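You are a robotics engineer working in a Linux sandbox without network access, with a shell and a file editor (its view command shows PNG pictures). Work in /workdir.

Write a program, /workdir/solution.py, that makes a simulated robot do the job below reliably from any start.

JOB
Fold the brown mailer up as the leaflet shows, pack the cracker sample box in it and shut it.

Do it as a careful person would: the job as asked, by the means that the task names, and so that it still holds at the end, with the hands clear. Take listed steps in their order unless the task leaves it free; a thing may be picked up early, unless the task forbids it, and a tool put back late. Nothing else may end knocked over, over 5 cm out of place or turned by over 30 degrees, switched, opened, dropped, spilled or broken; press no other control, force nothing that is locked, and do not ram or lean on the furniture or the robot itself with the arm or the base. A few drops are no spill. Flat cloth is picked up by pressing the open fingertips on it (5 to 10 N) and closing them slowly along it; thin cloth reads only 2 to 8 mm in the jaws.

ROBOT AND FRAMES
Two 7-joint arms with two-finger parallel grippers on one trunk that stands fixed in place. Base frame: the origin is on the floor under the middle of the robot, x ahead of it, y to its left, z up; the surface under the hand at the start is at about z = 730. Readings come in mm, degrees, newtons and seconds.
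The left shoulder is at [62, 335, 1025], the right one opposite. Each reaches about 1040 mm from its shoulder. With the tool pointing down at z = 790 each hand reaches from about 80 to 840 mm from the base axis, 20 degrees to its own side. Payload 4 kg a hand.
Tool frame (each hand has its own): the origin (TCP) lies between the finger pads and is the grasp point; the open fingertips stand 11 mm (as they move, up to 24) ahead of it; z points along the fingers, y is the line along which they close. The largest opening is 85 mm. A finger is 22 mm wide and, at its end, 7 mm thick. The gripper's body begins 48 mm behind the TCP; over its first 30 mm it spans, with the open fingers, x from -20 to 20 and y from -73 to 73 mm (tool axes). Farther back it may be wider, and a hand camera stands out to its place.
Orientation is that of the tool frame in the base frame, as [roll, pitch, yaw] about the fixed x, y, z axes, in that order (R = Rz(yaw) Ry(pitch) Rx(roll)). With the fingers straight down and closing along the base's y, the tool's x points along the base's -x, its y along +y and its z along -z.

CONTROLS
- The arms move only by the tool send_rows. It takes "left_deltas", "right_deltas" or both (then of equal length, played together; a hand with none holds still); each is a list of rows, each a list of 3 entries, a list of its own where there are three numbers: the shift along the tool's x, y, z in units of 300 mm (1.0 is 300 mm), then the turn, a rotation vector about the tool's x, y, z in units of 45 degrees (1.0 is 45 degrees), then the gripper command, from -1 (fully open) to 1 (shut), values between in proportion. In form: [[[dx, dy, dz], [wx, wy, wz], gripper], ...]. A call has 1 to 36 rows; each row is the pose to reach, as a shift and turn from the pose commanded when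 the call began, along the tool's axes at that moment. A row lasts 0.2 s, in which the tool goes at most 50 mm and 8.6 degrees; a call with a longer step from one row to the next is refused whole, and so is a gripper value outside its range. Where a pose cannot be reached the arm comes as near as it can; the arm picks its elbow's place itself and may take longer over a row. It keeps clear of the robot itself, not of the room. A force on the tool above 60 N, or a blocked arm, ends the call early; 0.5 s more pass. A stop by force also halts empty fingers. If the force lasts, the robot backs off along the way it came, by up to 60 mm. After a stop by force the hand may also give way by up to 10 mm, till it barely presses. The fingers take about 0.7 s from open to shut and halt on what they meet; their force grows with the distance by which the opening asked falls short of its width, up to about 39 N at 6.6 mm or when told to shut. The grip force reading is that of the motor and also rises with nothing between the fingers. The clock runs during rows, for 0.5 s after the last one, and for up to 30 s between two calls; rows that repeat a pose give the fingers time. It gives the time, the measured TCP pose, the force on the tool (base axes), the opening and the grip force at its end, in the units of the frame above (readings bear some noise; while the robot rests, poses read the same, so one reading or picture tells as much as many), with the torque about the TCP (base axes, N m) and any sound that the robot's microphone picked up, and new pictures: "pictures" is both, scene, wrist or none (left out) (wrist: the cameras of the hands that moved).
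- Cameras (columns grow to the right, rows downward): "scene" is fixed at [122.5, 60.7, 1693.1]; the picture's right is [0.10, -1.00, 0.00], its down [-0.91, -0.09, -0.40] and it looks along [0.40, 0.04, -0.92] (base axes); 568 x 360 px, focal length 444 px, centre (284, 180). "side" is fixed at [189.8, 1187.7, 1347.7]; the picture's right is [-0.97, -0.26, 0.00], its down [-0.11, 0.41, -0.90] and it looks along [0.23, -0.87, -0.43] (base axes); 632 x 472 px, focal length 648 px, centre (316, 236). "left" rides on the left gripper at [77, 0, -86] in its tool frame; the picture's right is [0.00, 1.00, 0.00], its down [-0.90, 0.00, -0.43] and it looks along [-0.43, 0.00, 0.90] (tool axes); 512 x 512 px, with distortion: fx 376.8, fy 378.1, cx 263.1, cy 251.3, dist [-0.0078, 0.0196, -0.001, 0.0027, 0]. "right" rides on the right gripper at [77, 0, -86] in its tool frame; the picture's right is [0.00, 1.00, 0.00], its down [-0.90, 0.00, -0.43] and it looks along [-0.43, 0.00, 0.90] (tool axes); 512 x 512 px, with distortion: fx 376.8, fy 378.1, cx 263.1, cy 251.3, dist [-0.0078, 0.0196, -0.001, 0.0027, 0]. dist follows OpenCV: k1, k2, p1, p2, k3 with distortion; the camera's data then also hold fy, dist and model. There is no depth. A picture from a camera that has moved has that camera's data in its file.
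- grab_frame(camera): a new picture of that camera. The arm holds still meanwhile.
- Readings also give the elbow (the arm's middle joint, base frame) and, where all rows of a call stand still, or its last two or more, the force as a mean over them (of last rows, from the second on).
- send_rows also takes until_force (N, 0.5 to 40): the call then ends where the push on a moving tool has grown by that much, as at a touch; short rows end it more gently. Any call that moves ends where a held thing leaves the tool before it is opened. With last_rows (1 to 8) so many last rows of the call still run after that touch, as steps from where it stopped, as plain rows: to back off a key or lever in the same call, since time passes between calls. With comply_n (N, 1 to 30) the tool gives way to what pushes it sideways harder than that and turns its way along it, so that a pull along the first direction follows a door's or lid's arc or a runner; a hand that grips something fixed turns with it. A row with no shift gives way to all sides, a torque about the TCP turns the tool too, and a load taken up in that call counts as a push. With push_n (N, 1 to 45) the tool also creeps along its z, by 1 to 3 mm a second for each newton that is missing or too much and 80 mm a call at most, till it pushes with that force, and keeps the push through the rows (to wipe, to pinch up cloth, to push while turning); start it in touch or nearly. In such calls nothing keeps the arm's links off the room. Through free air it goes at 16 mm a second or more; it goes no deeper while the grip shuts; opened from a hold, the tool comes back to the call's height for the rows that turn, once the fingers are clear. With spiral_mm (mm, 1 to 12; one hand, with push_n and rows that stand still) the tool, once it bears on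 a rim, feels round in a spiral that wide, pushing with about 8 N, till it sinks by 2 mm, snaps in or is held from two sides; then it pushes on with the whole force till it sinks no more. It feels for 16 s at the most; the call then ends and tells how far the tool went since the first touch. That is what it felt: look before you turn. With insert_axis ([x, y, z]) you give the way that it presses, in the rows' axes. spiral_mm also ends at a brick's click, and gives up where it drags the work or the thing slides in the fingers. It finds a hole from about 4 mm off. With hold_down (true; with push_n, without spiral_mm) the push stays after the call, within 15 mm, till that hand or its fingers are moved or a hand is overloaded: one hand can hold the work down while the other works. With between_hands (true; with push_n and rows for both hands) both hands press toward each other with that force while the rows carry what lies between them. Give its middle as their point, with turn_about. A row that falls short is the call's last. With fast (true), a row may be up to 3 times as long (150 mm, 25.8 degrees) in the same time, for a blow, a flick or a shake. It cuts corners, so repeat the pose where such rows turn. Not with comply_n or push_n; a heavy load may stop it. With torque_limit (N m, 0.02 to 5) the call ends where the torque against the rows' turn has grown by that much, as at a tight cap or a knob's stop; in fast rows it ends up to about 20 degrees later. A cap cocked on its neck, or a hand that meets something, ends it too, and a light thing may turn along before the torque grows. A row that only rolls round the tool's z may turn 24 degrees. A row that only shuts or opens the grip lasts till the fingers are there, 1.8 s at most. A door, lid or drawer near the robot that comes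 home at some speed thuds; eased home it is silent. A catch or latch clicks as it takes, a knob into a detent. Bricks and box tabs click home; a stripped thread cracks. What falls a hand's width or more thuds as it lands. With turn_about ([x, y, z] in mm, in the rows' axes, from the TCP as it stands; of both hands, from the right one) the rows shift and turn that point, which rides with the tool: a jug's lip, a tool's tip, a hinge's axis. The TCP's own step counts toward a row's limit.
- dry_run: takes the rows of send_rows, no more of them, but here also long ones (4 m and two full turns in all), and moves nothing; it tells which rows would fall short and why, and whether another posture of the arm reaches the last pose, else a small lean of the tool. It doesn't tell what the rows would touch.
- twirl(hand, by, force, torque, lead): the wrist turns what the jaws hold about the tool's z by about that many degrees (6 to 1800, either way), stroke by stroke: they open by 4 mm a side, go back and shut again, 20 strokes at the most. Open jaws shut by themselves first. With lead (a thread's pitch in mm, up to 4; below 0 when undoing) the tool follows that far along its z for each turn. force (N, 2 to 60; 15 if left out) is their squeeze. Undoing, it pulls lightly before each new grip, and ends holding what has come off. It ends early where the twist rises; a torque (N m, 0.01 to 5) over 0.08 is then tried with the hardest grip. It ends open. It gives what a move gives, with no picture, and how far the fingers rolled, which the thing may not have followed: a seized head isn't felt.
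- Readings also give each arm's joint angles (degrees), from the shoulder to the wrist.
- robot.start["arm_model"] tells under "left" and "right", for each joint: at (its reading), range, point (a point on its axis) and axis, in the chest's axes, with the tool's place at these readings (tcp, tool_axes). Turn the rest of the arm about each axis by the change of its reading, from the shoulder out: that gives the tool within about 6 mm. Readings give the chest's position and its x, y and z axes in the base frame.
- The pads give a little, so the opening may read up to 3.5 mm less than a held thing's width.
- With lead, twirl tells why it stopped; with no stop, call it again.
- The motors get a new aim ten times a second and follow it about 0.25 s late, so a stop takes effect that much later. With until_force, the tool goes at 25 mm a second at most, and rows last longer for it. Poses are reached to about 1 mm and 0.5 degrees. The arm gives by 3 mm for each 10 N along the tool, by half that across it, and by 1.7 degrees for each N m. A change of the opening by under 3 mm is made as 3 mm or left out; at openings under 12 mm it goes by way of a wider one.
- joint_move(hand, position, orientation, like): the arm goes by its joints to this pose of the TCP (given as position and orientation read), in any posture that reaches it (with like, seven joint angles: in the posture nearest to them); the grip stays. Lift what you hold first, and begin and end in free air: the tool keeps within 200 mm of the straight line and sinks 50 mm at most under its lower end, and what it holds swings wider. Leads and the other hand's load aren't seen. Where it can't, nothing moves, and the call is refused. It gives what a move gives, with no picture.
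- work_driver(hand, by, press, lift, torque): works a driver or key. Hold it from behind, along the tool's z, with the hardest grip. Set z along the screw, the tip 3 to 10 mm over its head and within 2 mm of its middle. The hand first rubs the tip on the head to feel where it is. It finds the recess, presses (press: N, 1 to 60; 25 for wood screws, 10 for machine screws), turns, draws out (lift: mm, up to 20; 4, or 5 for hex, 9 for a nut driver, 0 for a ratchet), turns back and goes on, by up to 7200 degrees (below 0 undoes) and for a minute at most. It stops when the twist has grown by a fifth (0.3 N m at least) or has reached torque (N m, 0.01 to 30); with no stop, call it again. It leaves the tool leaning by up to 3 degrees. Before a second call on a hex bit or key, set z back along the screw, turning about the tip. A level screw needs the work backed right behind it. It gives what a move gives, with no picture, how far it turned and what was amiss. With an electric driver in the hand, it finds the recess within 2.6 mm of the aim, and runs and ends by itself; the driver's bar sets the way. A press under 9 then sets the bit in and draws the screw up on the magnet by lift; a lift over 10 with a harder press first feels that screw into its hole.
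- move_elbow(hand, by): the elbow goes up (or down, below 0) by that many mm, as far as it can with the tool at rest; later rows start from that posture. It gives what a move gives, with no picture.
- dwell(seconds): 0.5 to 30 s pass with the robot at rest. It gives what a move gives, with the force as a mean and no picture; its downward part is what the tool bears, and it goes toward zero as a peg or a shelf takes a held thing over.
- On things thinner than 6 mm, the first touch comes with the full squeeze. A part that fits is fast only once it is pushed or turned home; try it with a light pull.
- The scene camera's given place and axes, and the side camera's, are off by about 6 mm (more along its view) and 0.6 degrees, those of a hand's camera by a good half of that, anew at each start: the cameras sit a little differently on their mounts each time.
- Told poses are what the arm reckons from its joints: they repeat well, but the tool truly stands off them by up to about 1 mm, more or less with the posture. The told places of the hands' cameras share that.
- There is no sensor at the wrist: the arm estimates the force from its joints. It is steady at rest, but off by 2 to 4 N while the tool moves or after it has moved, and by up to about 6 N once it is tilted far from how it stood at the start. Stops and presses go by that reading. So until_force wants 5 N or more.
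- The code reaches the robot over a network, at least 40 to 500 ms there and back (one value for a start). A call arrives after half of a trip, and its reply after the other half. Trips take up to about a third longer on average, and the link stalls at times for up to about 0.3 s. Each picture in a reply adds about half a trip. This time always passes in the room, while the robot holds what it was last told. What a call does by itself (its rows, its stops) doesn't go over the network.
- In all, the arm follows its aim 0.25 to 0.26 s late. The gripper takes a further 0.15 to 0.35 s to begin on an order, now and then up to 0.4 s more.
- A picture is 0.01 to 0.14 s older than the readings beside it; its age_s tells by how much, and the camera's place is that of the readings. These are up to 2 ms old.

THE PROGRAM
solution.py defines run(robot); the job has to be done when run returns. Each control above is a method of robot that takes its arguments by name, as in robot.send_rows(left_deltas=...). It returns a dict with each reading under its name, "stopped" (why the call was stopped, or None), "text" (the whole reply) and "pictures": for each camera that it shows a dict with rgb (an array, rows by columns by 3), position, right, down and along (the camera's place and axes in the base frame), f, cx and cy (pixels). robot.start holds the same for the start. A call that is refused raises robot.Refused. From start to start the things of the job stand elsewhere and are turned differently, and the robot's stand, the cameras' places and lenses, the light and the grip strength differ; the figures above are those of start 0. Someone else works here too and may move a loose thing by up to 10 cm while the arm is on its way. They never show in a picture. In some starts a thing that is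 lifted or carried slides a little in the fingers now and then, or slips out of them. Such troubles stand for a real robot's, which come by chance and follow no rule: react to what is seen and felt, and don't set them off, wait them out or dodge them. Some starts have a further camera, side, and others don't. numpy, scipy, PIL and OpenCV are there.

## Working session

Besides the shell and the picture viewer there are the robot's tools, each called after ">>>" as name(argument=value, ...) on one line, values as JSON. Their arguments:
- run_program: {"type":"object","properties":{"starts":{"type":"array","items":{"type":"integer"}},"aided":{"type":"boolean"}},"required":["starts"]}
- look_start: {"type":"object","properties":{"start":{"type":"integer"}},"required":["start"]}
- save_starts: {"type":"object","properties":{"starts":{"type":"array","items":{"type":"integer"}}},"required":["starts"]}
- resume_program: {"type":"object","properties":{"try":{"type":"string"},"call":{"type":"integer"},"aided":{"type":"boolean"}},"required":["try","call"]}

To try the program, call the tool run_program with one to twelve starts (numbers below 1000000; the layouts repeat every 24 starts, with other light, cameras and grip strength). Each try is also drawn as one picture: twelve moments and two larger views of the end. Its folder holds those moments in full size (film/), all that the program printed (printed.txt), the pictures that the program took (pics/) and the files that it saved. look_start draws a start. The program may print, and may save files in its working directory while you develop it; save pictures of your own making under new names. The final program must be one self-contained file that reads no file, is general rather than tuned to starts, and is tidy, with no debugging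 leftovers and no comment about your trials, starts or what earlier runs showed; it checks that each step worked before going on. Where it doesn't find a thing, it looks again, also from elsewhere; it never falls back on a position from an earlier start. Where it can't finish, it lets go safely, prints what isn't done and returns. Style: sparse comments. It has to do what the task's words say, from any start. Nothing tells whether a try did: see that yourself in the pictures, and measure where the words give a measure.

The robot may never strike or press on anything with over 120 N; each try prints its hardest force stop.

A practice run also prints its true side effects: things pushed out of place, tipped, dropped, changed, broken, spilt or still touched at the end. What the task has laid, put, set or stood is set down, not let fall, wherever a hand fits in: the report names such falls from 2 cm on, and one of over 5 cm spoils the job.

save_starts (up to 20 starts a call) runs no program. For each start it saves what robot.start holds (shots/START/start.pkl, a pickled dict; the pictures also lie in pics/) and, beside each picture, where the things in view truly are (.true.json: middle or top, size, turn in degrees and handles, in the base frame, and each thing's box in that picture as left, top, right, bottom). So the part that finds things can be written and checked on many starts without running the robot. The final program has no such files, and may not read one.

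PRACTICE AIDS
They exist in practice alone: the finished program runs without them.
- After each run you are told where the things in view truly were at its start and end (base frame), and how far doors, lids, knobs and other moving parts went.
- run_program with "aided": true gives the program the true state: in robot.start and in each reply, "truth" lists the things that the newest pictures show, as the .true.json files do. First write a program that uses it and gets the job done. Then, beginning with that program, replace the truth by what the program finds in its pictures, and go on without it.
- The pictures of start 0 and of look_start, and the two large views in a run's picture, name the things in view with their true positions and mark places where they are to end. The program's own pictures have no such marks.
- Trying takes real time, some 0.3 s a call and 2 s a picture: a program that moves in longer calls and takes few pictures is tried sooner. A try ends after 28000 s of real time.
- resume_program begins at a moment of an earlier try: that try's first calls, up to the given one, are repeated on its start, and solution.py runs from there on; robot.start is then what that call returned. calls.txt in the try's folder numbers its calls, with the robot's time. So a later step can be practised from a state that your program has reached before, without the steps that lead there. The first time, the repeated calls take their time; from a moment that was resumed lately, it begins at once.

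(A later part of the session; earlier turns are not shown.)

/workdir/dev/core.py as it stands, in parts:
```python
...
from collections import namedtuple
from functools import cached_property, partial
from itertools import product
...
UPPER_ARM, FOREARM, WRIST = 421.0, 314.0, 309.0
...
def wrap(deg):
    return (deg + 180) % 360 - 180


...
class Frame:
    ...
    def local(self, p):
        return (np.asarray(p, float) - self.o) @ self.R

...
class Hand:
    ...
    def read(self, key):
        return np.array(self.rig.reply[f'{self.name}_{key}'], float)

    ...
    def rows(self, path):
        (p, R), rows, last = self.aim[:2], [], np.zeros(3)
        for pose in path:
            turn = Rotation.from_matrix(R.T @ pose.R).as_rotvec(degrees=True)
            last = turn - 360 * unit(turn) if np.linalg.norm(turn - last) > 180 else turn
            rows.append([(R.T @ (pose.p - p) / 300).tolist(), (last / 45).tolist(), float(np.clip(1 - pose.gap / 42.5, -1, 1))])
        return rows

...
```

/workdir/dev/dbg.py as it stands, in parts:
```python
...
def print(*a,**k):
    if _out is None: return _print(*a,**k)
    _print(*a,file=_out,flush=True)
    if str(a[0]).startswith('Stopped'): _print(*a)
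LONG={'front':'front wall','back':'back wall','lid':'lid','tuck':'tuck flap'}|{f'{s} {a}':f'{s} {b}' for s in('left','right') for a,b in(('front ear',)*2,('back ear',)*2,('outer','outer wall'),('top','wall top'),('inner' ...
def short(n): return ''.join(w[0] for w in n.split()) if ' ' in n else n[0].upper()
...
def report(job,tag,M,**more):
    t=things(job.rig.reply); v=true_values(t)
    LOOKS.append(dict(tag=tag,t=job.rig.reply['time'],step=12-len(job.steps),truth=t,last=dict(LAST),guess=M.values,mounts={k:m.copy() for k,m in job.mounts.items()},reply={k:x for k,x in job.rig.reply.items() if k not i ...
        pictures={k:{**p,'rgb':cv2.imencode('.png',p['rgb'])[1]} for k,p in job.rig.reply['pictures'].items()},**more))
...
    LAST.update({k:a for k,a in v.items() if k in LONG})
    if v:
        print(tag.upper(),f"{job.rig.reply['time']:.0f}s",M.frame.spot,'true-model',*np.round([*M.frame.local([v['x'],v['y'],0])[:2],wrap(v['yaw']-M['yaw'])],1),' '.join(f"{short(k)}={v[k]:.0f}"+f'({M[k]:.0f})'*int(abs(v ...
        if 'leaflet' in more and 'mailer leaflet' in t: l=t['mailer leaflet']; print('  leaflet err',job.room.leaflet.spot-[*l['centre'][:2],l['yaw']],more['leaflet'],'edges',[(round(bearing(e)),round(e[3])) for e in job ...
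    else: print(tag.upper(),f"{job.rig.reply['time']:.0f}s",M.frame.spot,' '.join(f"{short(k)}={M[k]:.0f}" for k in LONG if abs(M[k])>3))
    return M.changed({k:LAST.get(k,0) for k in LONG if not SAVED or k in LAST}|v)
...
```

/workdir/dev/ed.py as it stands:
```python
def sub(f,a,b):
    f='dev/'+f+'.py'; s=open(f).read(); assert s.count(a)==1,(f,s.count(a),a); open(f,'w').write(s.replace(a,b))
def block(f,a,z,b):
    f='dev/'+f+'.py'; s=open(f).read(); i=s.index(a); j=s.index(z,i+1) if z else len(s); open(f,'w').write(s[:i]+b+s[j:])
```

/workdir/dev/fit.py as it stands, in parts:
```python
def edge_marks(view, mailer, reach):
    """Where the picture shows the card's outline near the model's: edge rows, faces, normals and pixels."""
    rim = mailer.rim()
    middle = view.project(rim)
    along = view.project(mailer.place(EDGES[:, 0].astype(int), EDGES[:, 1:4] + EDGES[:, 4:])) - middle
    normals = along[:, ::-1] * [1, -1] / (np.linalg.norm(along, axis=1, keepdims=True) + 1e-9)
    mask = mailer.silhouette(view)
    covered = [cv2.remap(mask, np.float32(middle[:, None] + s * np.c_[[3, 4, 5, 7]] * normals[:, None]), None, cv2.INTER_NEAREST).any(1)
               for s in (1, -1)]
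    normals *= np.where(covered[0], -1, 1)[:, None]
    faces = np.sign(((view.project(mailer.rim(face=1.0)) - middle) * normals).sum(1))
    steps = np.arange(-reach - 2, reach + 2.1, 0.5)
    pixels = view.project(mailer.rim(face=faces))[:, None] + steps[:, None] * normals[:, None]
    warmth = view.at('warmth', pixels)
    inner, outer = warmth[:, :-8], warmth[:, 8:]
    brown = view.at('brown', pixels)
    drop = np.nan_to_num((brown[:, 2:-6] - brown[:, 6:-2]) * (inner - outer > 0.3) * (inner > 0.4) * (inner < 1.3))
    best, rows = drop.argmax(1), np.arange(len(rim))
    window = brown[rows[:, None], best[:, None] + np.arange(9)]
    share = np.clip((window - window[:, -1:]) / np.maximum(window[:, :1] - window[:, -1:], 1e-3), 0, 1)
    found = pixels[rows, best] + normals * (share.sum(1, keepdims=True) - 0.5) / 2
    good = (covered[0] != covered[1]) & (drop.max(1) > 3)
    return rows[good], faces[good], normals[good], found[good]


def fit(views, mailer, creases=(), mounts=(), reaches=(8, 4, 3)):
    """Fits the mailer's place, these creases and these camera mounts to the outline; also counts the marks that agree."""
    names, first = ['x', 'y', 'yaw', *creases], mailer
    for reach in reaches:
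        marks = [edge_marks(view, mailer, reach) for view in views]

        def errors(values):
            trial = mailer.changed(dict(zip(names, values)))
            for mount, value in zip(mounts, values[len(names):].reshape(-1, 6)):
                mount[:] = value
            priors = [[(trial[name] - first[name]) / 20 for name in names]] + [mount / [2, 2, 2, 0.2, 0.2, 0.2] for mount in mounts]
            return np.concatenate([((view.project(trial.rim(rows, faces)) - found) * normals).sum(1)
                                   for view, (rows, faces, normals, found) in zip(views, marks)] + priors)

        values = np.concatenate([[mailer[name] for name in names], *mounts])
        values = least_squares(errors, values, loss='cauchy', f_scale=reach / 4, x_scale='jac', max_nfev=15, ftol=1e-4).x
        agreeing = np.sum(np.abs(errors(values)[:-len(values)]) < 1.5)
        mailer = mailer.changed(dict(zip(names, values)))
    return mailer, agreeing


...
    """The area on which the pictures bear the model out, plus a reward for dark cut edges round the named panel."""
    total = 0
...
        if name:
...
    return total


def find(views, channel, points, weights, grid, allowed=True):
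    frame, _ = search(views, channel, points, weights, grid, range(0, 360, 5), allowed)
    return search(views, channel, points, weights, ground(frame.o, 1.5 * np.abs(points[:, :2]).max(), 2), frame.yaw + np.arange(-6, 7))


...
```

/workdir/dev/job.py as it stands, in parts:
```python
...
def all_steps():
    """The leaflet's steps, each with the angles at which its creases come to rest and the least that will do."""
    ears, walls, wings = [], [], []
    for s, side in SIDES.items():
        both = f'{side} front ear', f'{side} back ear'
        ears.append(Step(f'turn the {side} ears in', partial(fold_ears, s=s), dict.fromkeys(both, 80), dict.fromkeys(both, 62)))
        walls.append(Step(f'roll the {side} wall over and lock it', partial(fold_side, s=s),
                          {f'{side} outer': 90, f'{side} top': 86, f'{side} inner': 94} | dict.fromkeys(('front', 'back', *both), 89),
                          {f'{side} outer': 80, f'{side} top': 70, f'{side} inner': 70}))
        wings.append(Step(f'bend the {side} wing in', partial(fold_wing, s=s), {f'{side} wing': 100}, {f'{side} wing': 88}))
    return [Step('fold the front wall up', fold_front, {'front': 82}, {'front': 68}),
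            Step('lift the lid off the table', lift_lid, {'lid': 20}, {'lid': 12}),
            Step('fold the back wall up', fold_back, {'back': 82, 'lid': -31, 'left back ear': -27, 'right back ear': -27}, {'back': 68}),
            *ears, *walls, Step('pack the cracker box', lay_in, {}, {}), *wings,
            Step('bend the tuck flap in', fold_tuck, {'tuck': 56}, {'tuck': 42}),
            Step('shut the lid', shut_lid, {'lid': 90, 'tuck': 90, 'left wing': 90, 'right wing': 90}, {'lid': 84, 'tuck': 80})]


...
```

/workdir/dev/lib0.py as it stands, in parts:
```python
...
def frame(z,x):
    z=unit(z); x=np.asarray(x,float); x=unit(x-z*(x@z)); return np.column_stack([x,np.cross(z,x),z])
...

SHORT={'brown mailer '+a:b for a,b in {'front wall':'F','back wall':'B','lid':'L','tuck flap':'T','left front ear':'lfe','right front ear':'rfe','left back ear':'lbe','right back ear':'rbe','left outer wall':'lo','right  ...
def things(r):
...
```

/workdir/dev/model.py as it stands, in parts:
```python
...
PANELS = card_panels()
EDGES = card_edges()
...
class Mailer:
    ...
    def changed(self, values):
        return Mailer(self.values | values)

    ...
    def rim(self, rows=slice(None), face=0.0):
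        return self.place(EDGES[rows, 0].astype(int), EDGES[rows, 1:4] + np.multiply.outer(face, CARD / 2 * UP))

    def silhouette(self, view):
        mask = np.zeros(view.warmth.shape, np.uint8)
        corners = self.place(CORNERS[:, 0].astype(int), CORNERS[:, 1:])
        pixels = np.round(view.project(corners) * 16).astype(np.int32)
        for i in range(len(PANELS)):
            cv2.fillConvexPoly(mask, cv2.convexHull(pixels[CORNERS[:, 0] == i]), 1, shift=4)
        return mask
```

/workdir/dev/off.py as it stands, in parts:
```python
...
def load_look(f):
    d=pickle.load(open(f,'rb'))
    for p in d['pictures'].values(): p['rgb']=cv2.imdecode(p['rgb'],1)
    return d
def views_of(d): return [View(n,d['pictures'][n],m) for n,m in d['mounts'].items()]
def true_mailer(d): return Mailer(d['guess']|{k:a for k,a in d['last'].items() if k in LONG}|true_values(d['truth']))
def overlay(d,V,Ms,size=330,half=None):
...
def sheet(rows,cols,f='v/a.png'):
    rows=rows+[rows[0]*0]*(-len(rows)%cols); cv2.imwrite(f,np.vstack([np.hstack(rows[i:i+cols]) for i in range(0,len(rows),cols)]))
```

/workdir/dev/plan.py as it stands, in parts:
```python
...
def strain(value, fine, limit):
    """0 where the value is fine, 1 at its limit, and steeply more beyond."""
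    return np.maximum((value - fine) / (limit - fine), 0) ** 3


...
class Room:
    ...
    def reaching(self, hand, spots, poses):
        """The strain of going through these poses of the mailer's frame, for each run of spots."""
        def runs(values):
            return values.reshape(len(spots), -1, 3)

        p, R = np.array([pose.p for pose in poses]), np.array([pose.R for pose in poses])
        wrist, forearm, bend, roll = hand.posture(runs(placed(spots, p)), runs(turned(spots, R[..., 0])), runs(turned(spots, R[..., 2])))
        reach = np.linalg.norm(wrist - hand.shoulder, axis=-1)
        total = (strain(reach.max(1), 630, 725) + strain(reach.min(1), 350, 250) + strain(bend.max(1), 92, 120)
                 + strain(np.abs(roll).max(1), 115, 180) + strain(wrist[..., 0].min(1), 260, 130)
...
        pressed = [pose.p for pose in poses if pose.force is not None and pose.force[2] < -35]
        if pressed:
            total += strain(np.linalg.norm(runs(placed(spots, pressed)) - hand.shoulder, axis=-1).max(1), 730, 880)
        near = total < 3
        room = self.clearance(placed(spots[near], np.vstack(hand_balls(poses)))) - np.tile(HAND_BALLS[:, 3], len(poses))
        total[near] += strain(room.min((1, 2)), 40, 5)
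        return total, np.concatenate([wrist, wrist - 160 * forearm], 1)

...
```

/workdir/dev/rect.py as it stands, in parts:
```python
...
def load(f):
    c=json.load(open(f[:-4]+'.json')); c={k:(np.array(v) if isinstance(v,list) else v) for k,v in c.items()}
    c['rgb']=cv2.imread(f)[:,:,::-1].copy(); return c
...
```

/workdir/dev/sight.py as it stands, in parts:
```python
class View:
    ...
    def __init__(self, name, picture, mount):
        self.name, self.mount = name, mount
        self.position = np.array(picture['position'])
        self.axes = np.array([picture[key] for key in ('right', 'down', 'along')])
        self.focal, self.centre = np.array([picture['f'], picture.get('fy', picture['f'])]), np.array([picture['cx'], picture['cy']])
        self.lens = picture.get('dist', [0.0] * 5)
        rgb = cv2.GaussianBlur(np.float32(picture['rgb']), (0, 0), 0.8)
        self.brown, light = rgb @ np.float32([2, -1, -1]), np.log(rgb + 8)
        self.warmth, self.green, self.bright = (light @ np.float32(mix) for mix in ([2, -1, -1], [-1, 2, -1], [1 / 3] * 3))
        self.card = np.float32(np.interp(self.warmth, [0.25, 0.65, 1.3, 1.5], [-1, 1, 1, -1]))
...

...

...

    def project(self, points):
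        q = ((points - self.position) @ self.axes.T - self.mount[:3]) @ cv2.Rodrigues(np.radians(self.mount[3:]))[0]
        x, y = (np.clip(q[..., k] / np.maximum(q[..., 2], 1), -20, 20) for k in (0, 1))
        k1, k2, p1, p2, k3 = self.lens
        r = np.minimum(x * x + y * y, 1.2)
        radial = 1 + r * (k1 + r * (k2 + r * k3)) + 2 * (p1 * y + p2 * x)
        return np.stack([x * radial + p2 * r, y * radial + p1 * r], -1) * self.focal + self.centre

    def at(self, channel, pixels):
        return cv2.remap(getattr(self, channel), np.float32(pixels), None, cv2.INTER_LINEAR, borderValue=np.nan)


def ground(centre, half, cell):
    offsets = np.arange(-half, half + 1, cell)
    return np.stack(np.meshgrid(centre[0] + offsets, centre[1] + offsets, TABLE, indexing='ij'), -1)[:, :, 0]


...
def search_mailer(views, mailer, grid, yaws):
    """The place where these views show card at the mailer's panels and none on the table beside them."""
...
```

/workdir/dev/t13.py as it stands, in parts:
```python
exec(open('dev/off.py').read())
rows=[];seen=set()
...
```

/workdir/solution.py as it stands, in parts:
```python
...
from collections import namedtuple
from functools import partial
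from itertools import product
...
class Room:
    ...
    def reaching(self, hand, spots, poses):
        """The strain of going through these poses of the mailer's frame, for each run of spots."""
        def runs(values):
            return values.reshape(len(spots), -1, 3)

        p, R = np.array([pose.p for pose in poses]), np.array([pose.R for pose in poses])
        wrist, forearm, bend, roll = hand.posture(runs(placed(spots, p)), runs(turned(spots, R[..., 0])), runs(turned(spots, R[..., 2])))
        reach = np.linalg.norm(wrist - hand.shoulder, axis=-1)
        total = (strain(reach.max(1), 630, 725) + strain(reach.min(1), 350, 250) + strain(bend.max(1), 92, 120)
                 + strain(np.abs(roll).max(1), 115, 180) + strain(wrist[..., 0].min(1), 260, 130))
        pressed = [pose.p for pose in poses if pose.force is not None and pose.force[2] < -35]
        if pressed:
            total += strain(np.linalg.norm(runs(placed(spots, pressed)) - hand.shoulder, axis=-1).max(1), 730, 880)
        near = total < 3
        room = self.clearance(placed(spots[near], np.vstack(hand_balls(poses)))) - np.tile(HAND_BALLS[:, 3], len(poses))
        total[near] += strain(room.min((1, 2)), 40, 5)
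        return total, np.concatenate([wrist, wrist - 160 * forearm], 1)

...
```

View /workdir/v/a.png

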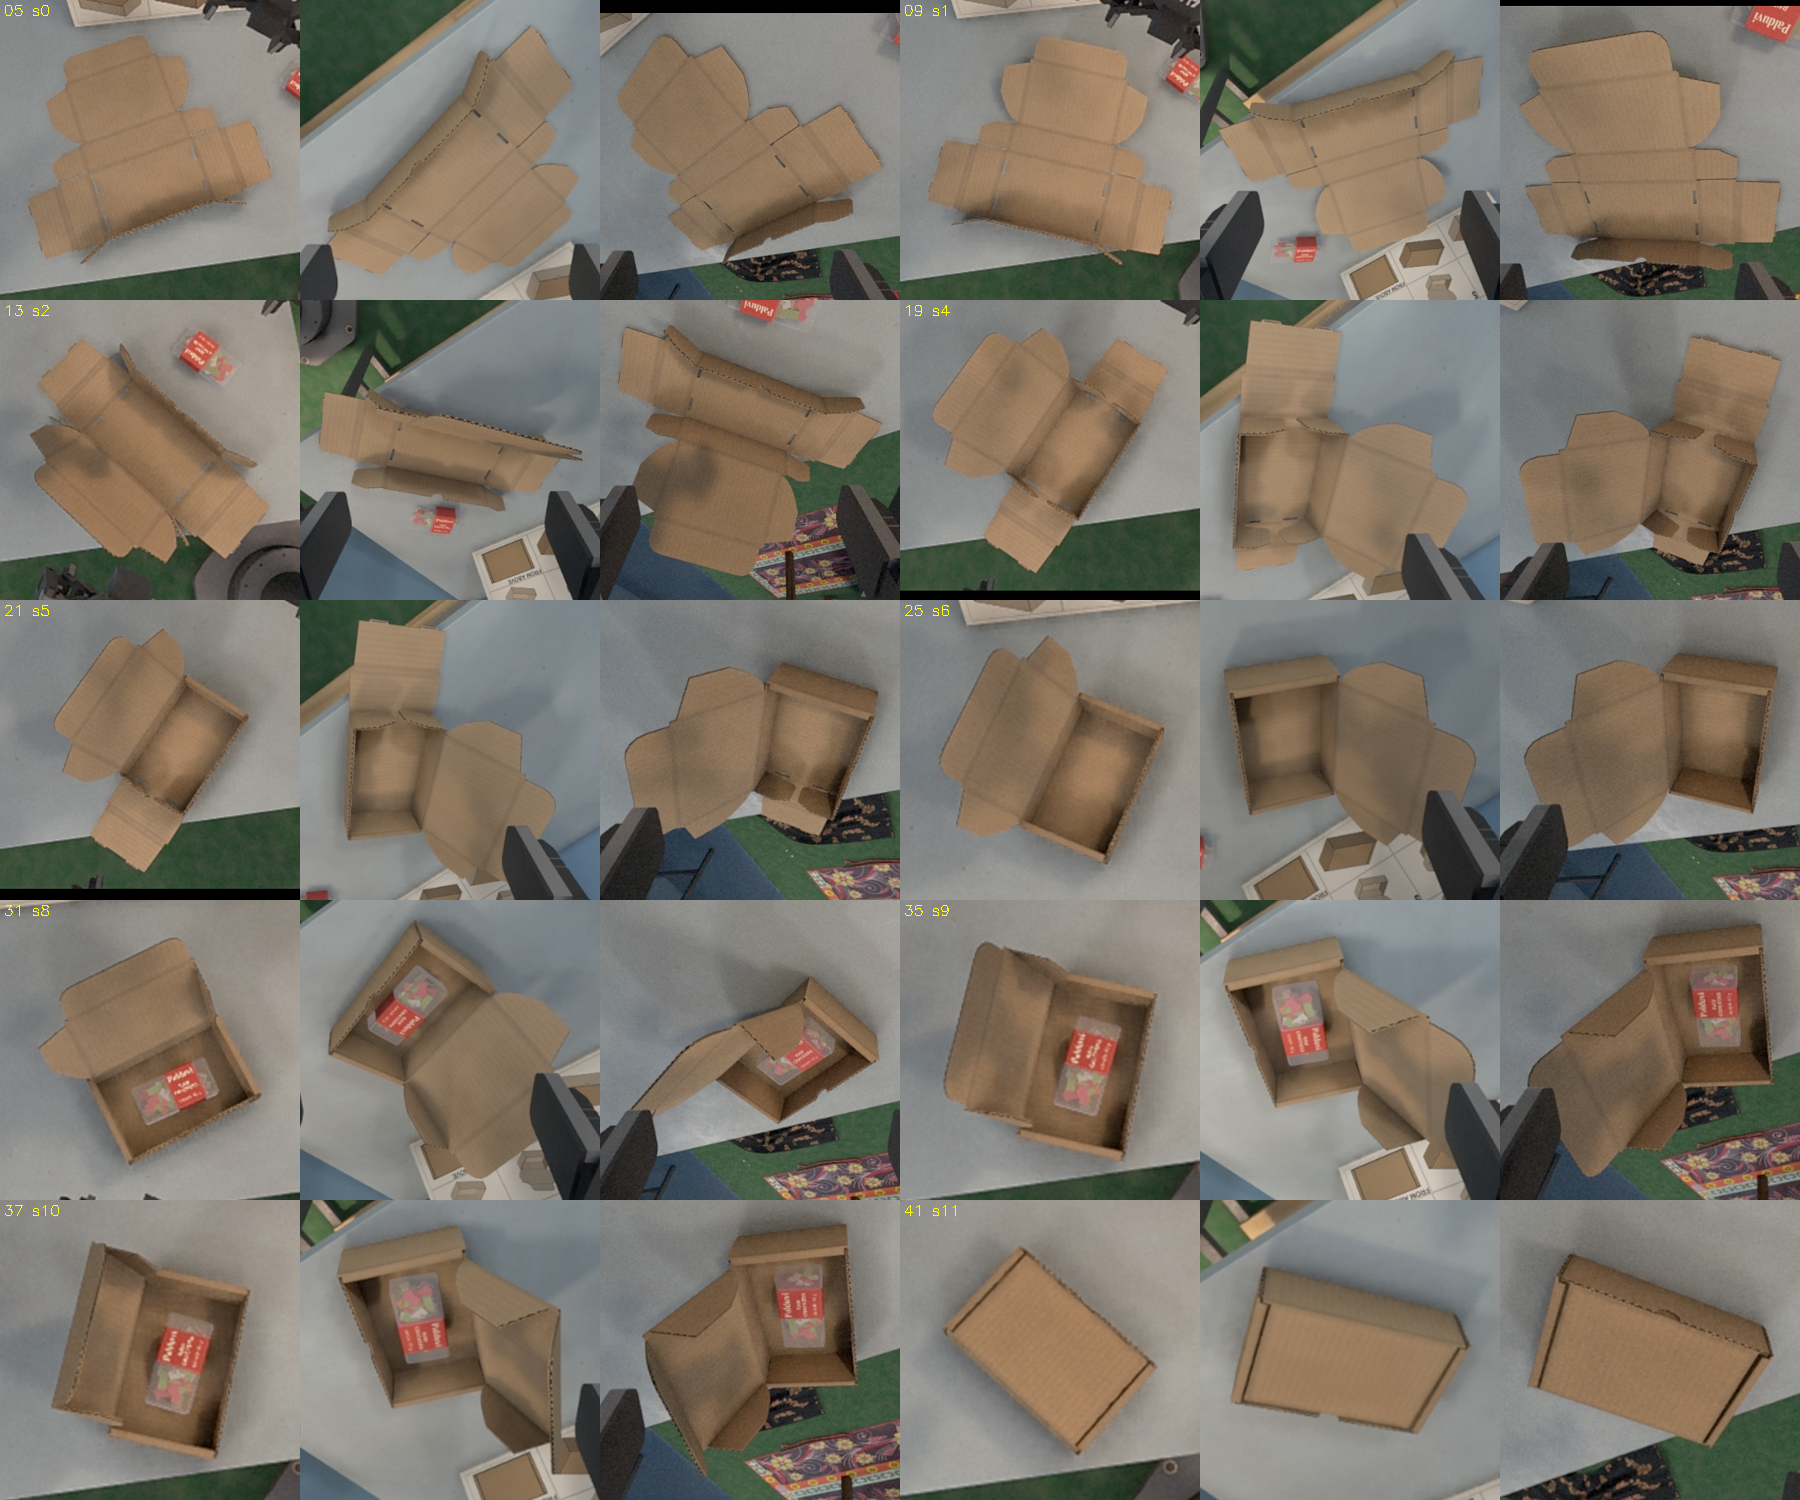

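```bash
cd /workdir && python3 - <<'E'
exec(open('dev/ed.py').read())
sub('sight',"""        self.card = np.float32(np.interp(self.warmth, [0.25, 0.65, 1.3, 1.5], [-1, 1, 1, -1]))
        self.red = np.float32(np.interp(-self.green, [0.1, 0.5], [0, 1]))
        lit = np.clip((self.bright - 3.9) / 0.4, 0, 1)
        self.ink = np.clip(self.warmth - cv2.medianBlur(np.uint8(np.clip(self.warmth * 100 + 100, 0, 255)), 61) / np.float32(100) + 1, 0, 0.25) * 4 * lit
        self.plain = np.where(self.warmth > 0.5, 0, np.interp(self.green, [0.15, 0.4], [1, -2]) * lit + lit - 1).astype(np.float32)
""","""        self.card = np.float32(np.interp(self.warmth, [0.25, 0.65, 1.3, 1.5], [-1, 1, 1, -1]))
        self.red = np.clip((-self.green - 0.1) / 0.4, 0, 1)
        self.lit = np.clip((self.bright - 3.9) / 0.4, 0, 1)
        self.cut = cv2.GaussianBlur(np.minimum(cv2.morphologyEx(self.bright, cv2.MORPH_BLACKHAT, np.ones((7, 7))), 0.3), (0, 0), 1)

    @cached_property
    def ink(self):
        paper = cv2.medianBlur(np.uint8(np.clip(self.warmth * 100 + 100, 0, 255)), 61) / np.float32(100) - 1
        return np.clip(self.warmth - paper, 0, 0.25) * 4 * self.lit

    @cached_property
    def plain(self):
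        return np.float32(np.where(self.warmth > 0.5, 0, np.interp(self.green, [0.15, 0.4], [2, -1]) * self.lit - 1))
""")
sub('core','import partial','import cached_property, partial')
sub('fit',"""def find(views, channel""","""def likeness(views, mailer, name=None):
    \"\"\"The area on which the pictures bear the model out, plus a reward for dark cut edges round the named panel.\"\"\"
    total = 0
    for view in views:
        total += np.vdot(view.card, np.float32(mailer.silhouette(view))) * (np.linalg.norm(view.position - mailer.frame.o) / view.focal[0]) ** 2
        if name:
            total += 300 * np.nansum(view.at('cut', view.project(mailer.rim(EDGES[:, 0] == list(PANELS).index(name)))[None]))
    return total


def find(views, channel""")
sub('dbg',"pickle.dump(LOOKS[-1],open(f'look{len(LOOKS):02d}.pkl','wb'))","pickle.dump(LOOKS[-1],open(f'look{len(LOOKS):02d}.pkl','wb')); LOOKS[-1]=0")
sub('plan',"""+ strain(np.abs(roll).max(1), 115, 180) + strain(wrist[..., 0].min(1), 260, 130))""","""+ strain(np.abs(roll).max(1), 115, 180) + strain(wrist[..., 0].min(1), 260, 130)
                 + strain(np.linalg.norm((wrist - FOREARM * forearm)[..., :2], axis=-1).min(1), 300, 235))""")
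E
cat > dev/t14.py <<'E'
exec(open('dev/off.py').read())
import matplotlib; matplotlib.use('Agg'); import matplotlib.pyplot as plt
L=[]
for f in sorted(glob.glob('runs/*/look*.pkl')):
    d=pickle.load(open(f,'rb'))
    if d['tag']=='measure' and d['step'] in (2,4,9,10) and any(d['guess'][k]!=d['before'][k] for k in LONG): L.append(f)
print(L)
fig,ax=plt.subplots(len(L),4,figsize=(16,1.1*len(L)))
for f,a in zip(L,ax):
    d=load_look(f); V=views_of(d); M=true_mailer(d); M=fit(V,M,['front','back','lid'])[0]
    for n,b in zip([n for n in PANELS if 'ear' in n] if d['step']<5 else ['left wing','right wing','tuck','left inner'],a):
        A=np.arange(-40,140,2); s0=np.array([likeness(V,M.changed({n:x})) for x in A]); t=time.time(); s1=np.array([likeness(V,M.changed({n:x}),n) for x in A]); t=time.time()-t
        b.plot(A,s0-s0.max());b.plot(A,s1-s1.max()); b.axvline(M[n],c='r'); b.set_title(f'{f[5:]} {n} {A[s1.argmax()]-M[n]:.0f}',fontsize=7,pad=1); b.tick_params(labelsize=6)
print(t/90); plt.tight_layout(pad=.2); plt.savefig('v/a.png',dpi=90)
E
python3 dev/t14.py
```

```text
Traceback (most recent call last):
  File "/workdir/dev/t14.py", line 2, in <module>
    import matplotlib; matplotlib.use('Agg'); import matplotlib.pyplot as plt
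    ^^^^^^^^^^^^^^^^^
ModuleNotFoundError: No module named 'matplotlib'
```

```bash
cd /workdir && cat > dev/t14.py <<'E'
exec(open('dev/off.py').read())
L=[];rows=[]
for f in sorted(glob.glob('runs/*/look*.pkl')):
    d=pickle.load(open(f,'rb'))
    if d['tag']=='measure' and d['step'] in (2,4,9,10) and any(d['guess'][k]!=d['before'][k] for k in LONG): L.append(f)
for f in L:
    d=load_look(f); V=views_of(d); M=true_mailer(d); M=fit(V,M,['front','back','lid'])[0]
    for n in [n for n in PANELS if 'ear' in n] if d['step']<5 else ['left wing','right wing','tuck','left inner']:
        A=np.arange(-40,140,2); s0=np.array([likeness(V,M.changed({n:x})) for x in A]); t=time.time(); s1=np.array([likeness(V,M.changed({n:x}),n) for x in A]); t=time.time()-t
        im=np.full((90,364,3),255,np.uint8); im[:,-1]=0; im[-1]=0
        for s,c in ((s0,(255,0,0)),(s1,(0,130,0))): cv2.polylines(im,[np.int32(np.c_[(A+40)*2,12+(s.max()-s)/60])],False,c,1,cv2.LINE_AA)
        im[:,int((M[n]+40)*2)]=(0,0,255); cv2.putText(im,f'{f[5:-4]} {n} {A[s1.argmax()]-M[n]:.0f}',(2,9),0,.35,0); rows.append(im)
print(t/90); sheet(rows,4)
E
python3 dev/t14.py
```

```text
Traceback (most recent call last):
  File "/workdir/dev/t14.py", line 7, in <module>
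    d=load_look(f); V=views_of(d); M=true_mailer(d); M=fit(V,M,['front','back','lid'])[0]
                                     ~~~~~~~~~~~^^^
  File "<string>", line 12, in true_mailer
KeyError: 'last'
```

View /workdir/v/a.png

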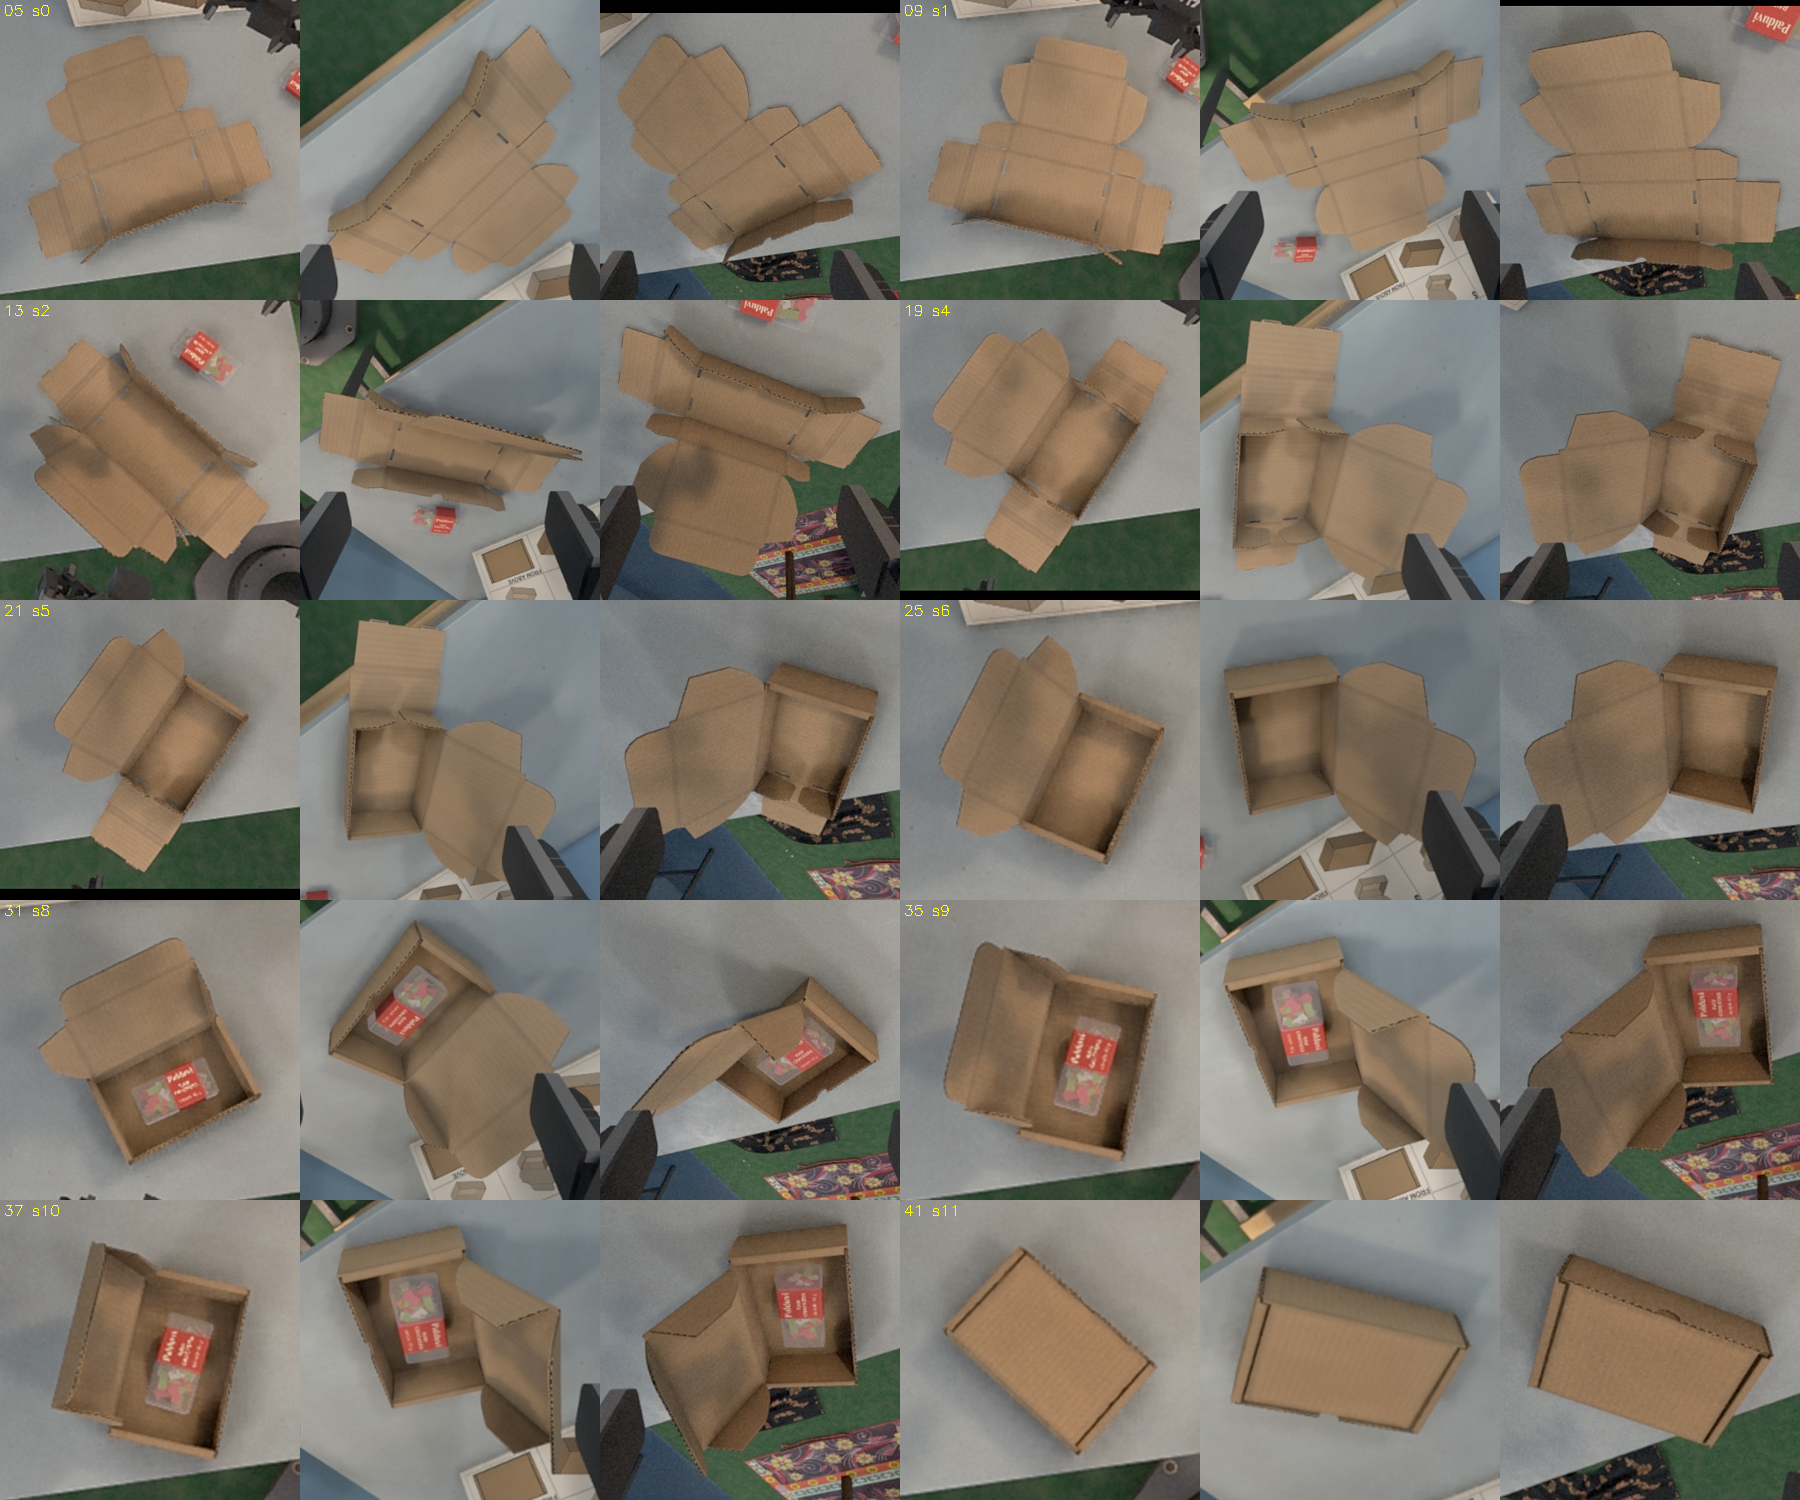

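```bash
cd /workdir && rm v/a.png; sed -i "s/d\['last'\].items()/d.get('last',{}).items()/" dev/off.py && python3 dev/t14.py
```

```text
0.001198463969760471
```

View /workdir/v/a.png

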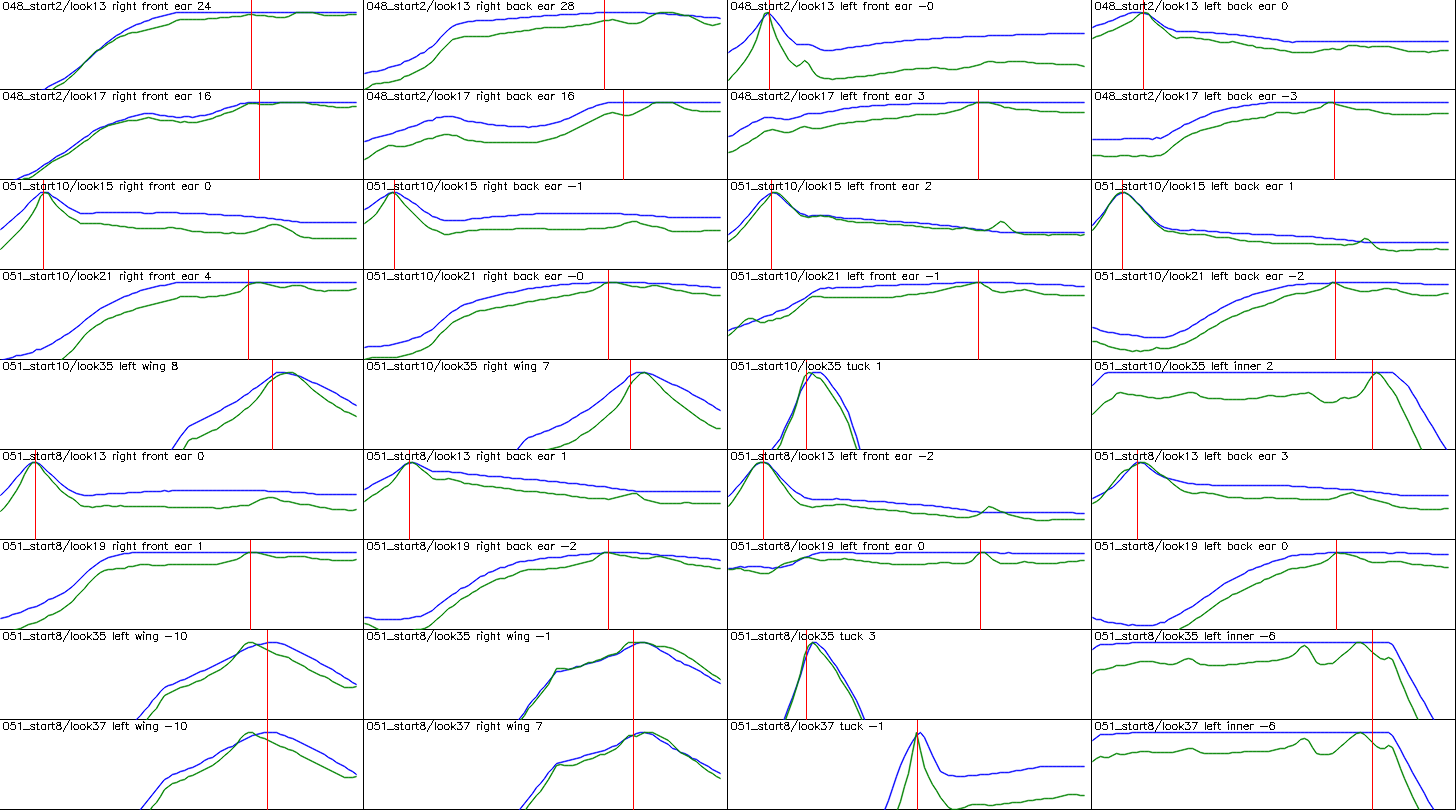

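```bash
cd /workdir && python3 - <<'E'
exec(open('dev/ed.py').read())
sub('sight',"""        self.cut = cv2.GaussianBlur(np.minimum(cv2.morphologyEx(self.bright, cv2.MORPH_BLACKHAT, np.ones((7, 7))), 0.3), (0, 0), 1)
""","")
block('fit','def likeness','def find(views, channel','''def likeness(views, mailer):
    """The area on which the pictures show card where the model has it, less that on which they don't."""
    return sum(np.vdot(view.card, np.float32(mailer.silhouette(view))) * (np.linalg.norm(view.position - mailer.frame.o) / view.focal[0]) ** 2
               for view in views)


def scan(views, guess, creases):
    """Swings each crease in turn to its likeliest angle; one that the outline doesn't show stays as guessed."""
    mailer = guess
    for swings in range(-60, 61, 6), range(-12, 13, 3):
        for name in creases:
            trials = [mailer.changed({name: mailer[name] + swing}) for swing in swings if -45 < mailer[name] + swing < 130]
            mailer = max(trials, key=lambda trial: likeness(views, trial) - 10 * abs(trial[name] - guess[name]), default=mailer)
    return mailer


def track(views, guesses, creases):
    """The mailer as these views show it, and the share of its outline that they bear out."""
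    best = fit(views, guesses[0], creases)
    for half, guess in product((330, 560), guesses):
        if best[1] > 0.8:
            break
        found, _ = search_mailer(views, guess, ground(guess.frame.o, half, 6), guess.frame.yaw + np.arange(-180, 180, 4))
        best = max(best, fit(views, scan(views, fit(views, found)[0], creases), creases), key=lambda option: option[1])
    return best


''')
sub('fit',"    return rows[good], faces[good], normals[good], found[good]","    return (rows[good], faces[good], normals[good], found[good]), np.sum((covered[0] != covered[1]) & np.isfinite(warmth).all(1))")
sub('fit',"edge rows, faces, normals and pixels.","edge rows, faces, normals and pixels; and how many were sought.")
sub('fit',"marks = [edge_marks(view, mailer, reach) for view in views]","marks, sought = zip(*(edge_marks(view, mailer, reach) for view in views))")
sub('fit',"return mailer, agreeing","return mailer, agreeing / max(sum(sought), 100)")
sub('fit',"also counts the marks that agree","also gives the share of it that agrees")
E
cat > dev/t15.py <<'E'
exec(open('dev/off.py').read()); ST=all_steps()
def free(i):
    N={n for s in ST[:i+1] for n in s.rest}|({'left front ear','right front ear'} if i<4 else set())
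    for k,s in ((5,'right'),(6,'left')):
        if i>k: N-={n for n in N if n.startswith(s) and 'wing' not in n}
    if i>6: N-={'front','back'}
    return [n for n in PANELS if n in N]
for f in sorted(glob.glob(sys.argv[1]+'/look*.pkl')):
    d=load_look(f)
    if d['tag']!=sys.argv[2]: continue
    V=views_of(d); T=true_mailer(d); C=free(d['step']) if d['tag']=='measure' else []; t=time.time(); M,a=fit(V,T,C); t=time.time()-t
    print(f[5:-4],d['step'],f'{a:.2f} {t:.2f}s',np.r_[T.frame.local(M.frame.o)[:2],wrap(M['yaw']-T['yaw'])],' '.join(f'{short(k)}{T[k]:.0f}{M[k]-T[k]:+.0f}' for k in C if abs(M[k]-T[k])>1.5))
E
python3 dev/t15.py 'runs/051*' measure
```

```text
051_start10/look03 0 0.93 0.07s [-1.2 -0.7 -0.4] 
051_start10/look05 0 0.93 0.06s [-1.5 -0.6 -0.4] 
051_start10/look07 0 0.94 0.06s [-1.  -0.2 -0.4] 
051_start10/look09 0 0.93 0.06s [-1.3 -0.8 -0.3] 
051_start10/look11 1 0.92 0.07s [ 0.1  0.9 -0.3] 
051_start10/look13 1 0.92 0.07s [ 0.   0.6 -0.2] 
051_start10/look15 2 0.93 0.08s [ 0.2  0.7 -0.1] B82+2 L-30-2
051_start10/look17 3 0.89 0.08s [-1.2  0.1 -0.1] L-31-2
051_start10/look19 3 0.87 0.09s [-1.2 -0.4 -0.1] B78+2 rfe84-5
051_start10/look21 4 0.86 0.10s [-1.2 -0.3 -0.1] rfe84-54 rbe82-2 lfe85+2 lbe82+6
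051_start10/look23 5 0.89 0.11s [-0.9 -0.1 -0.3] rfe84-36 rbe82-2 ro0+3 rt0-6 lfe85-41 lbe82+4
051_start10/look25 5 0.88 0.20s [-1.6 -0.9 -1. ] rfe90-6 rbe90-5 ro90-3 rt82-82 ri97-49 lfe85-44 lbe82+5
051_start10/look27 6 0.86 0.12s [-1.1 -1.  -0.7] F88+2 B88+2 lfe90-7 lbe88-6 lt79+3
051_start10/look29 7 0.84 0.05s [-1.2 -1.  -0.7] 
051_start10/look31 8 0.80 0.07s [-1.  -0.4 -0.3] 
051_start10/look33 8 0.83 0.07s [-1.1 -0.7 -0.3] 
051_start10/look35 9 0.80 0.07s [-1.3 -0.  -0.2] lw96+2
051_start10/look37 10 0.91 0.07s [-0.9 -0.4 -0.3] lw96+3
051_start10/look39 10 0.89 0.07s [-0.6 -0.5 -0.5] lw96+2
051_start10/look41 10 0.88 0.07s [-1.2 -0.9 -0.5] lw96+3
051_start10/look43 10 0.86 0.08s [-1.  -1.2 -0.4] T-1+2 lw96+3
051_start10/look45 10 0.88 0.06s [-1.2 -0.6 -0.3] lw96+3
051_start10/look47 10 0.91 0.07s [-0.7 -0.7 -0.4] lw96+3
051_start10/look49 10 0.88 0.07s [-0.8 -0.5 -0.5] lw96+3
051_start8/look03 0 0.94 0.05s [-1.5  0.6 -0.2] 
051_start8/look05 0 0.96 0.05s [-0.8  0.7 -0.4] 
051_start8/look07 1 0.92 0.06s [-0.8 -0.3 -0.3] 
051_start8/look09 1 0.91 0.06s [-1.1 -0.3 -0.4] 
051_start8/look11 2 0.94 0.07s [ 0.3  0.2 -0. ] 
051_start8/look13 2 0.91 0.07s [ 0.2  0.5 -0.3] 
051_start8/look15 3 0.88 0.08s [ 0.   0.8 -0.1] 
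051_start8/look17 3 0.86 0.07s [-0.2  0.6 -0.2] rfe85-17
051_start8/look19 4 0.82 0.10s [-0.8 -0.1 -0.1] rfe85-16 rbe82+2 lfe86-22
051_start8/look21 5 0.87 0.16s [-0.3 -0.1 -0.1] rfe90-6 rbe90-7 rt86-92 lfe86-38 lbe82+2
051_start8/look23 6 0.90 0.17s [-0.3 -0.3 -0.3] F90-3 lfe86-56 lbe82+4 lo0+3 lt-0-6
051_start8/look25 6 0.85 0.15s [ 0.4  0.1 -0.3] F90-2 lfe90-8 lbe88-11 lt79-27 li100+37
051_start8/look27 7 0.89 0.05s [-0.   0.1 -0.3] 
051_start8/look29 8 0.91 0.06s [-0.7 -0.2 -0.1] 
051_start8/look31 8 0.87 0.06s [-1.2  0.2  0. ] 
051_start8/look33 9 0.86 0.06s [-0.3  0.4 -0. ] rw95+2
051_start8/look35 9 0.87 0.06s [-0.5 -0.1 -0. ] rw95+2 lw94+2
051_start8/look37 10 0.89 0.07s [-0.6 -0.1 -0.1] lw94+2
051_start8/look39 11 0.88 0.07s [ 0.4  0.  -0.2] 
051_start8/look41 11 0.91 0.07s [0.3 0.  0.1] L91-3
```

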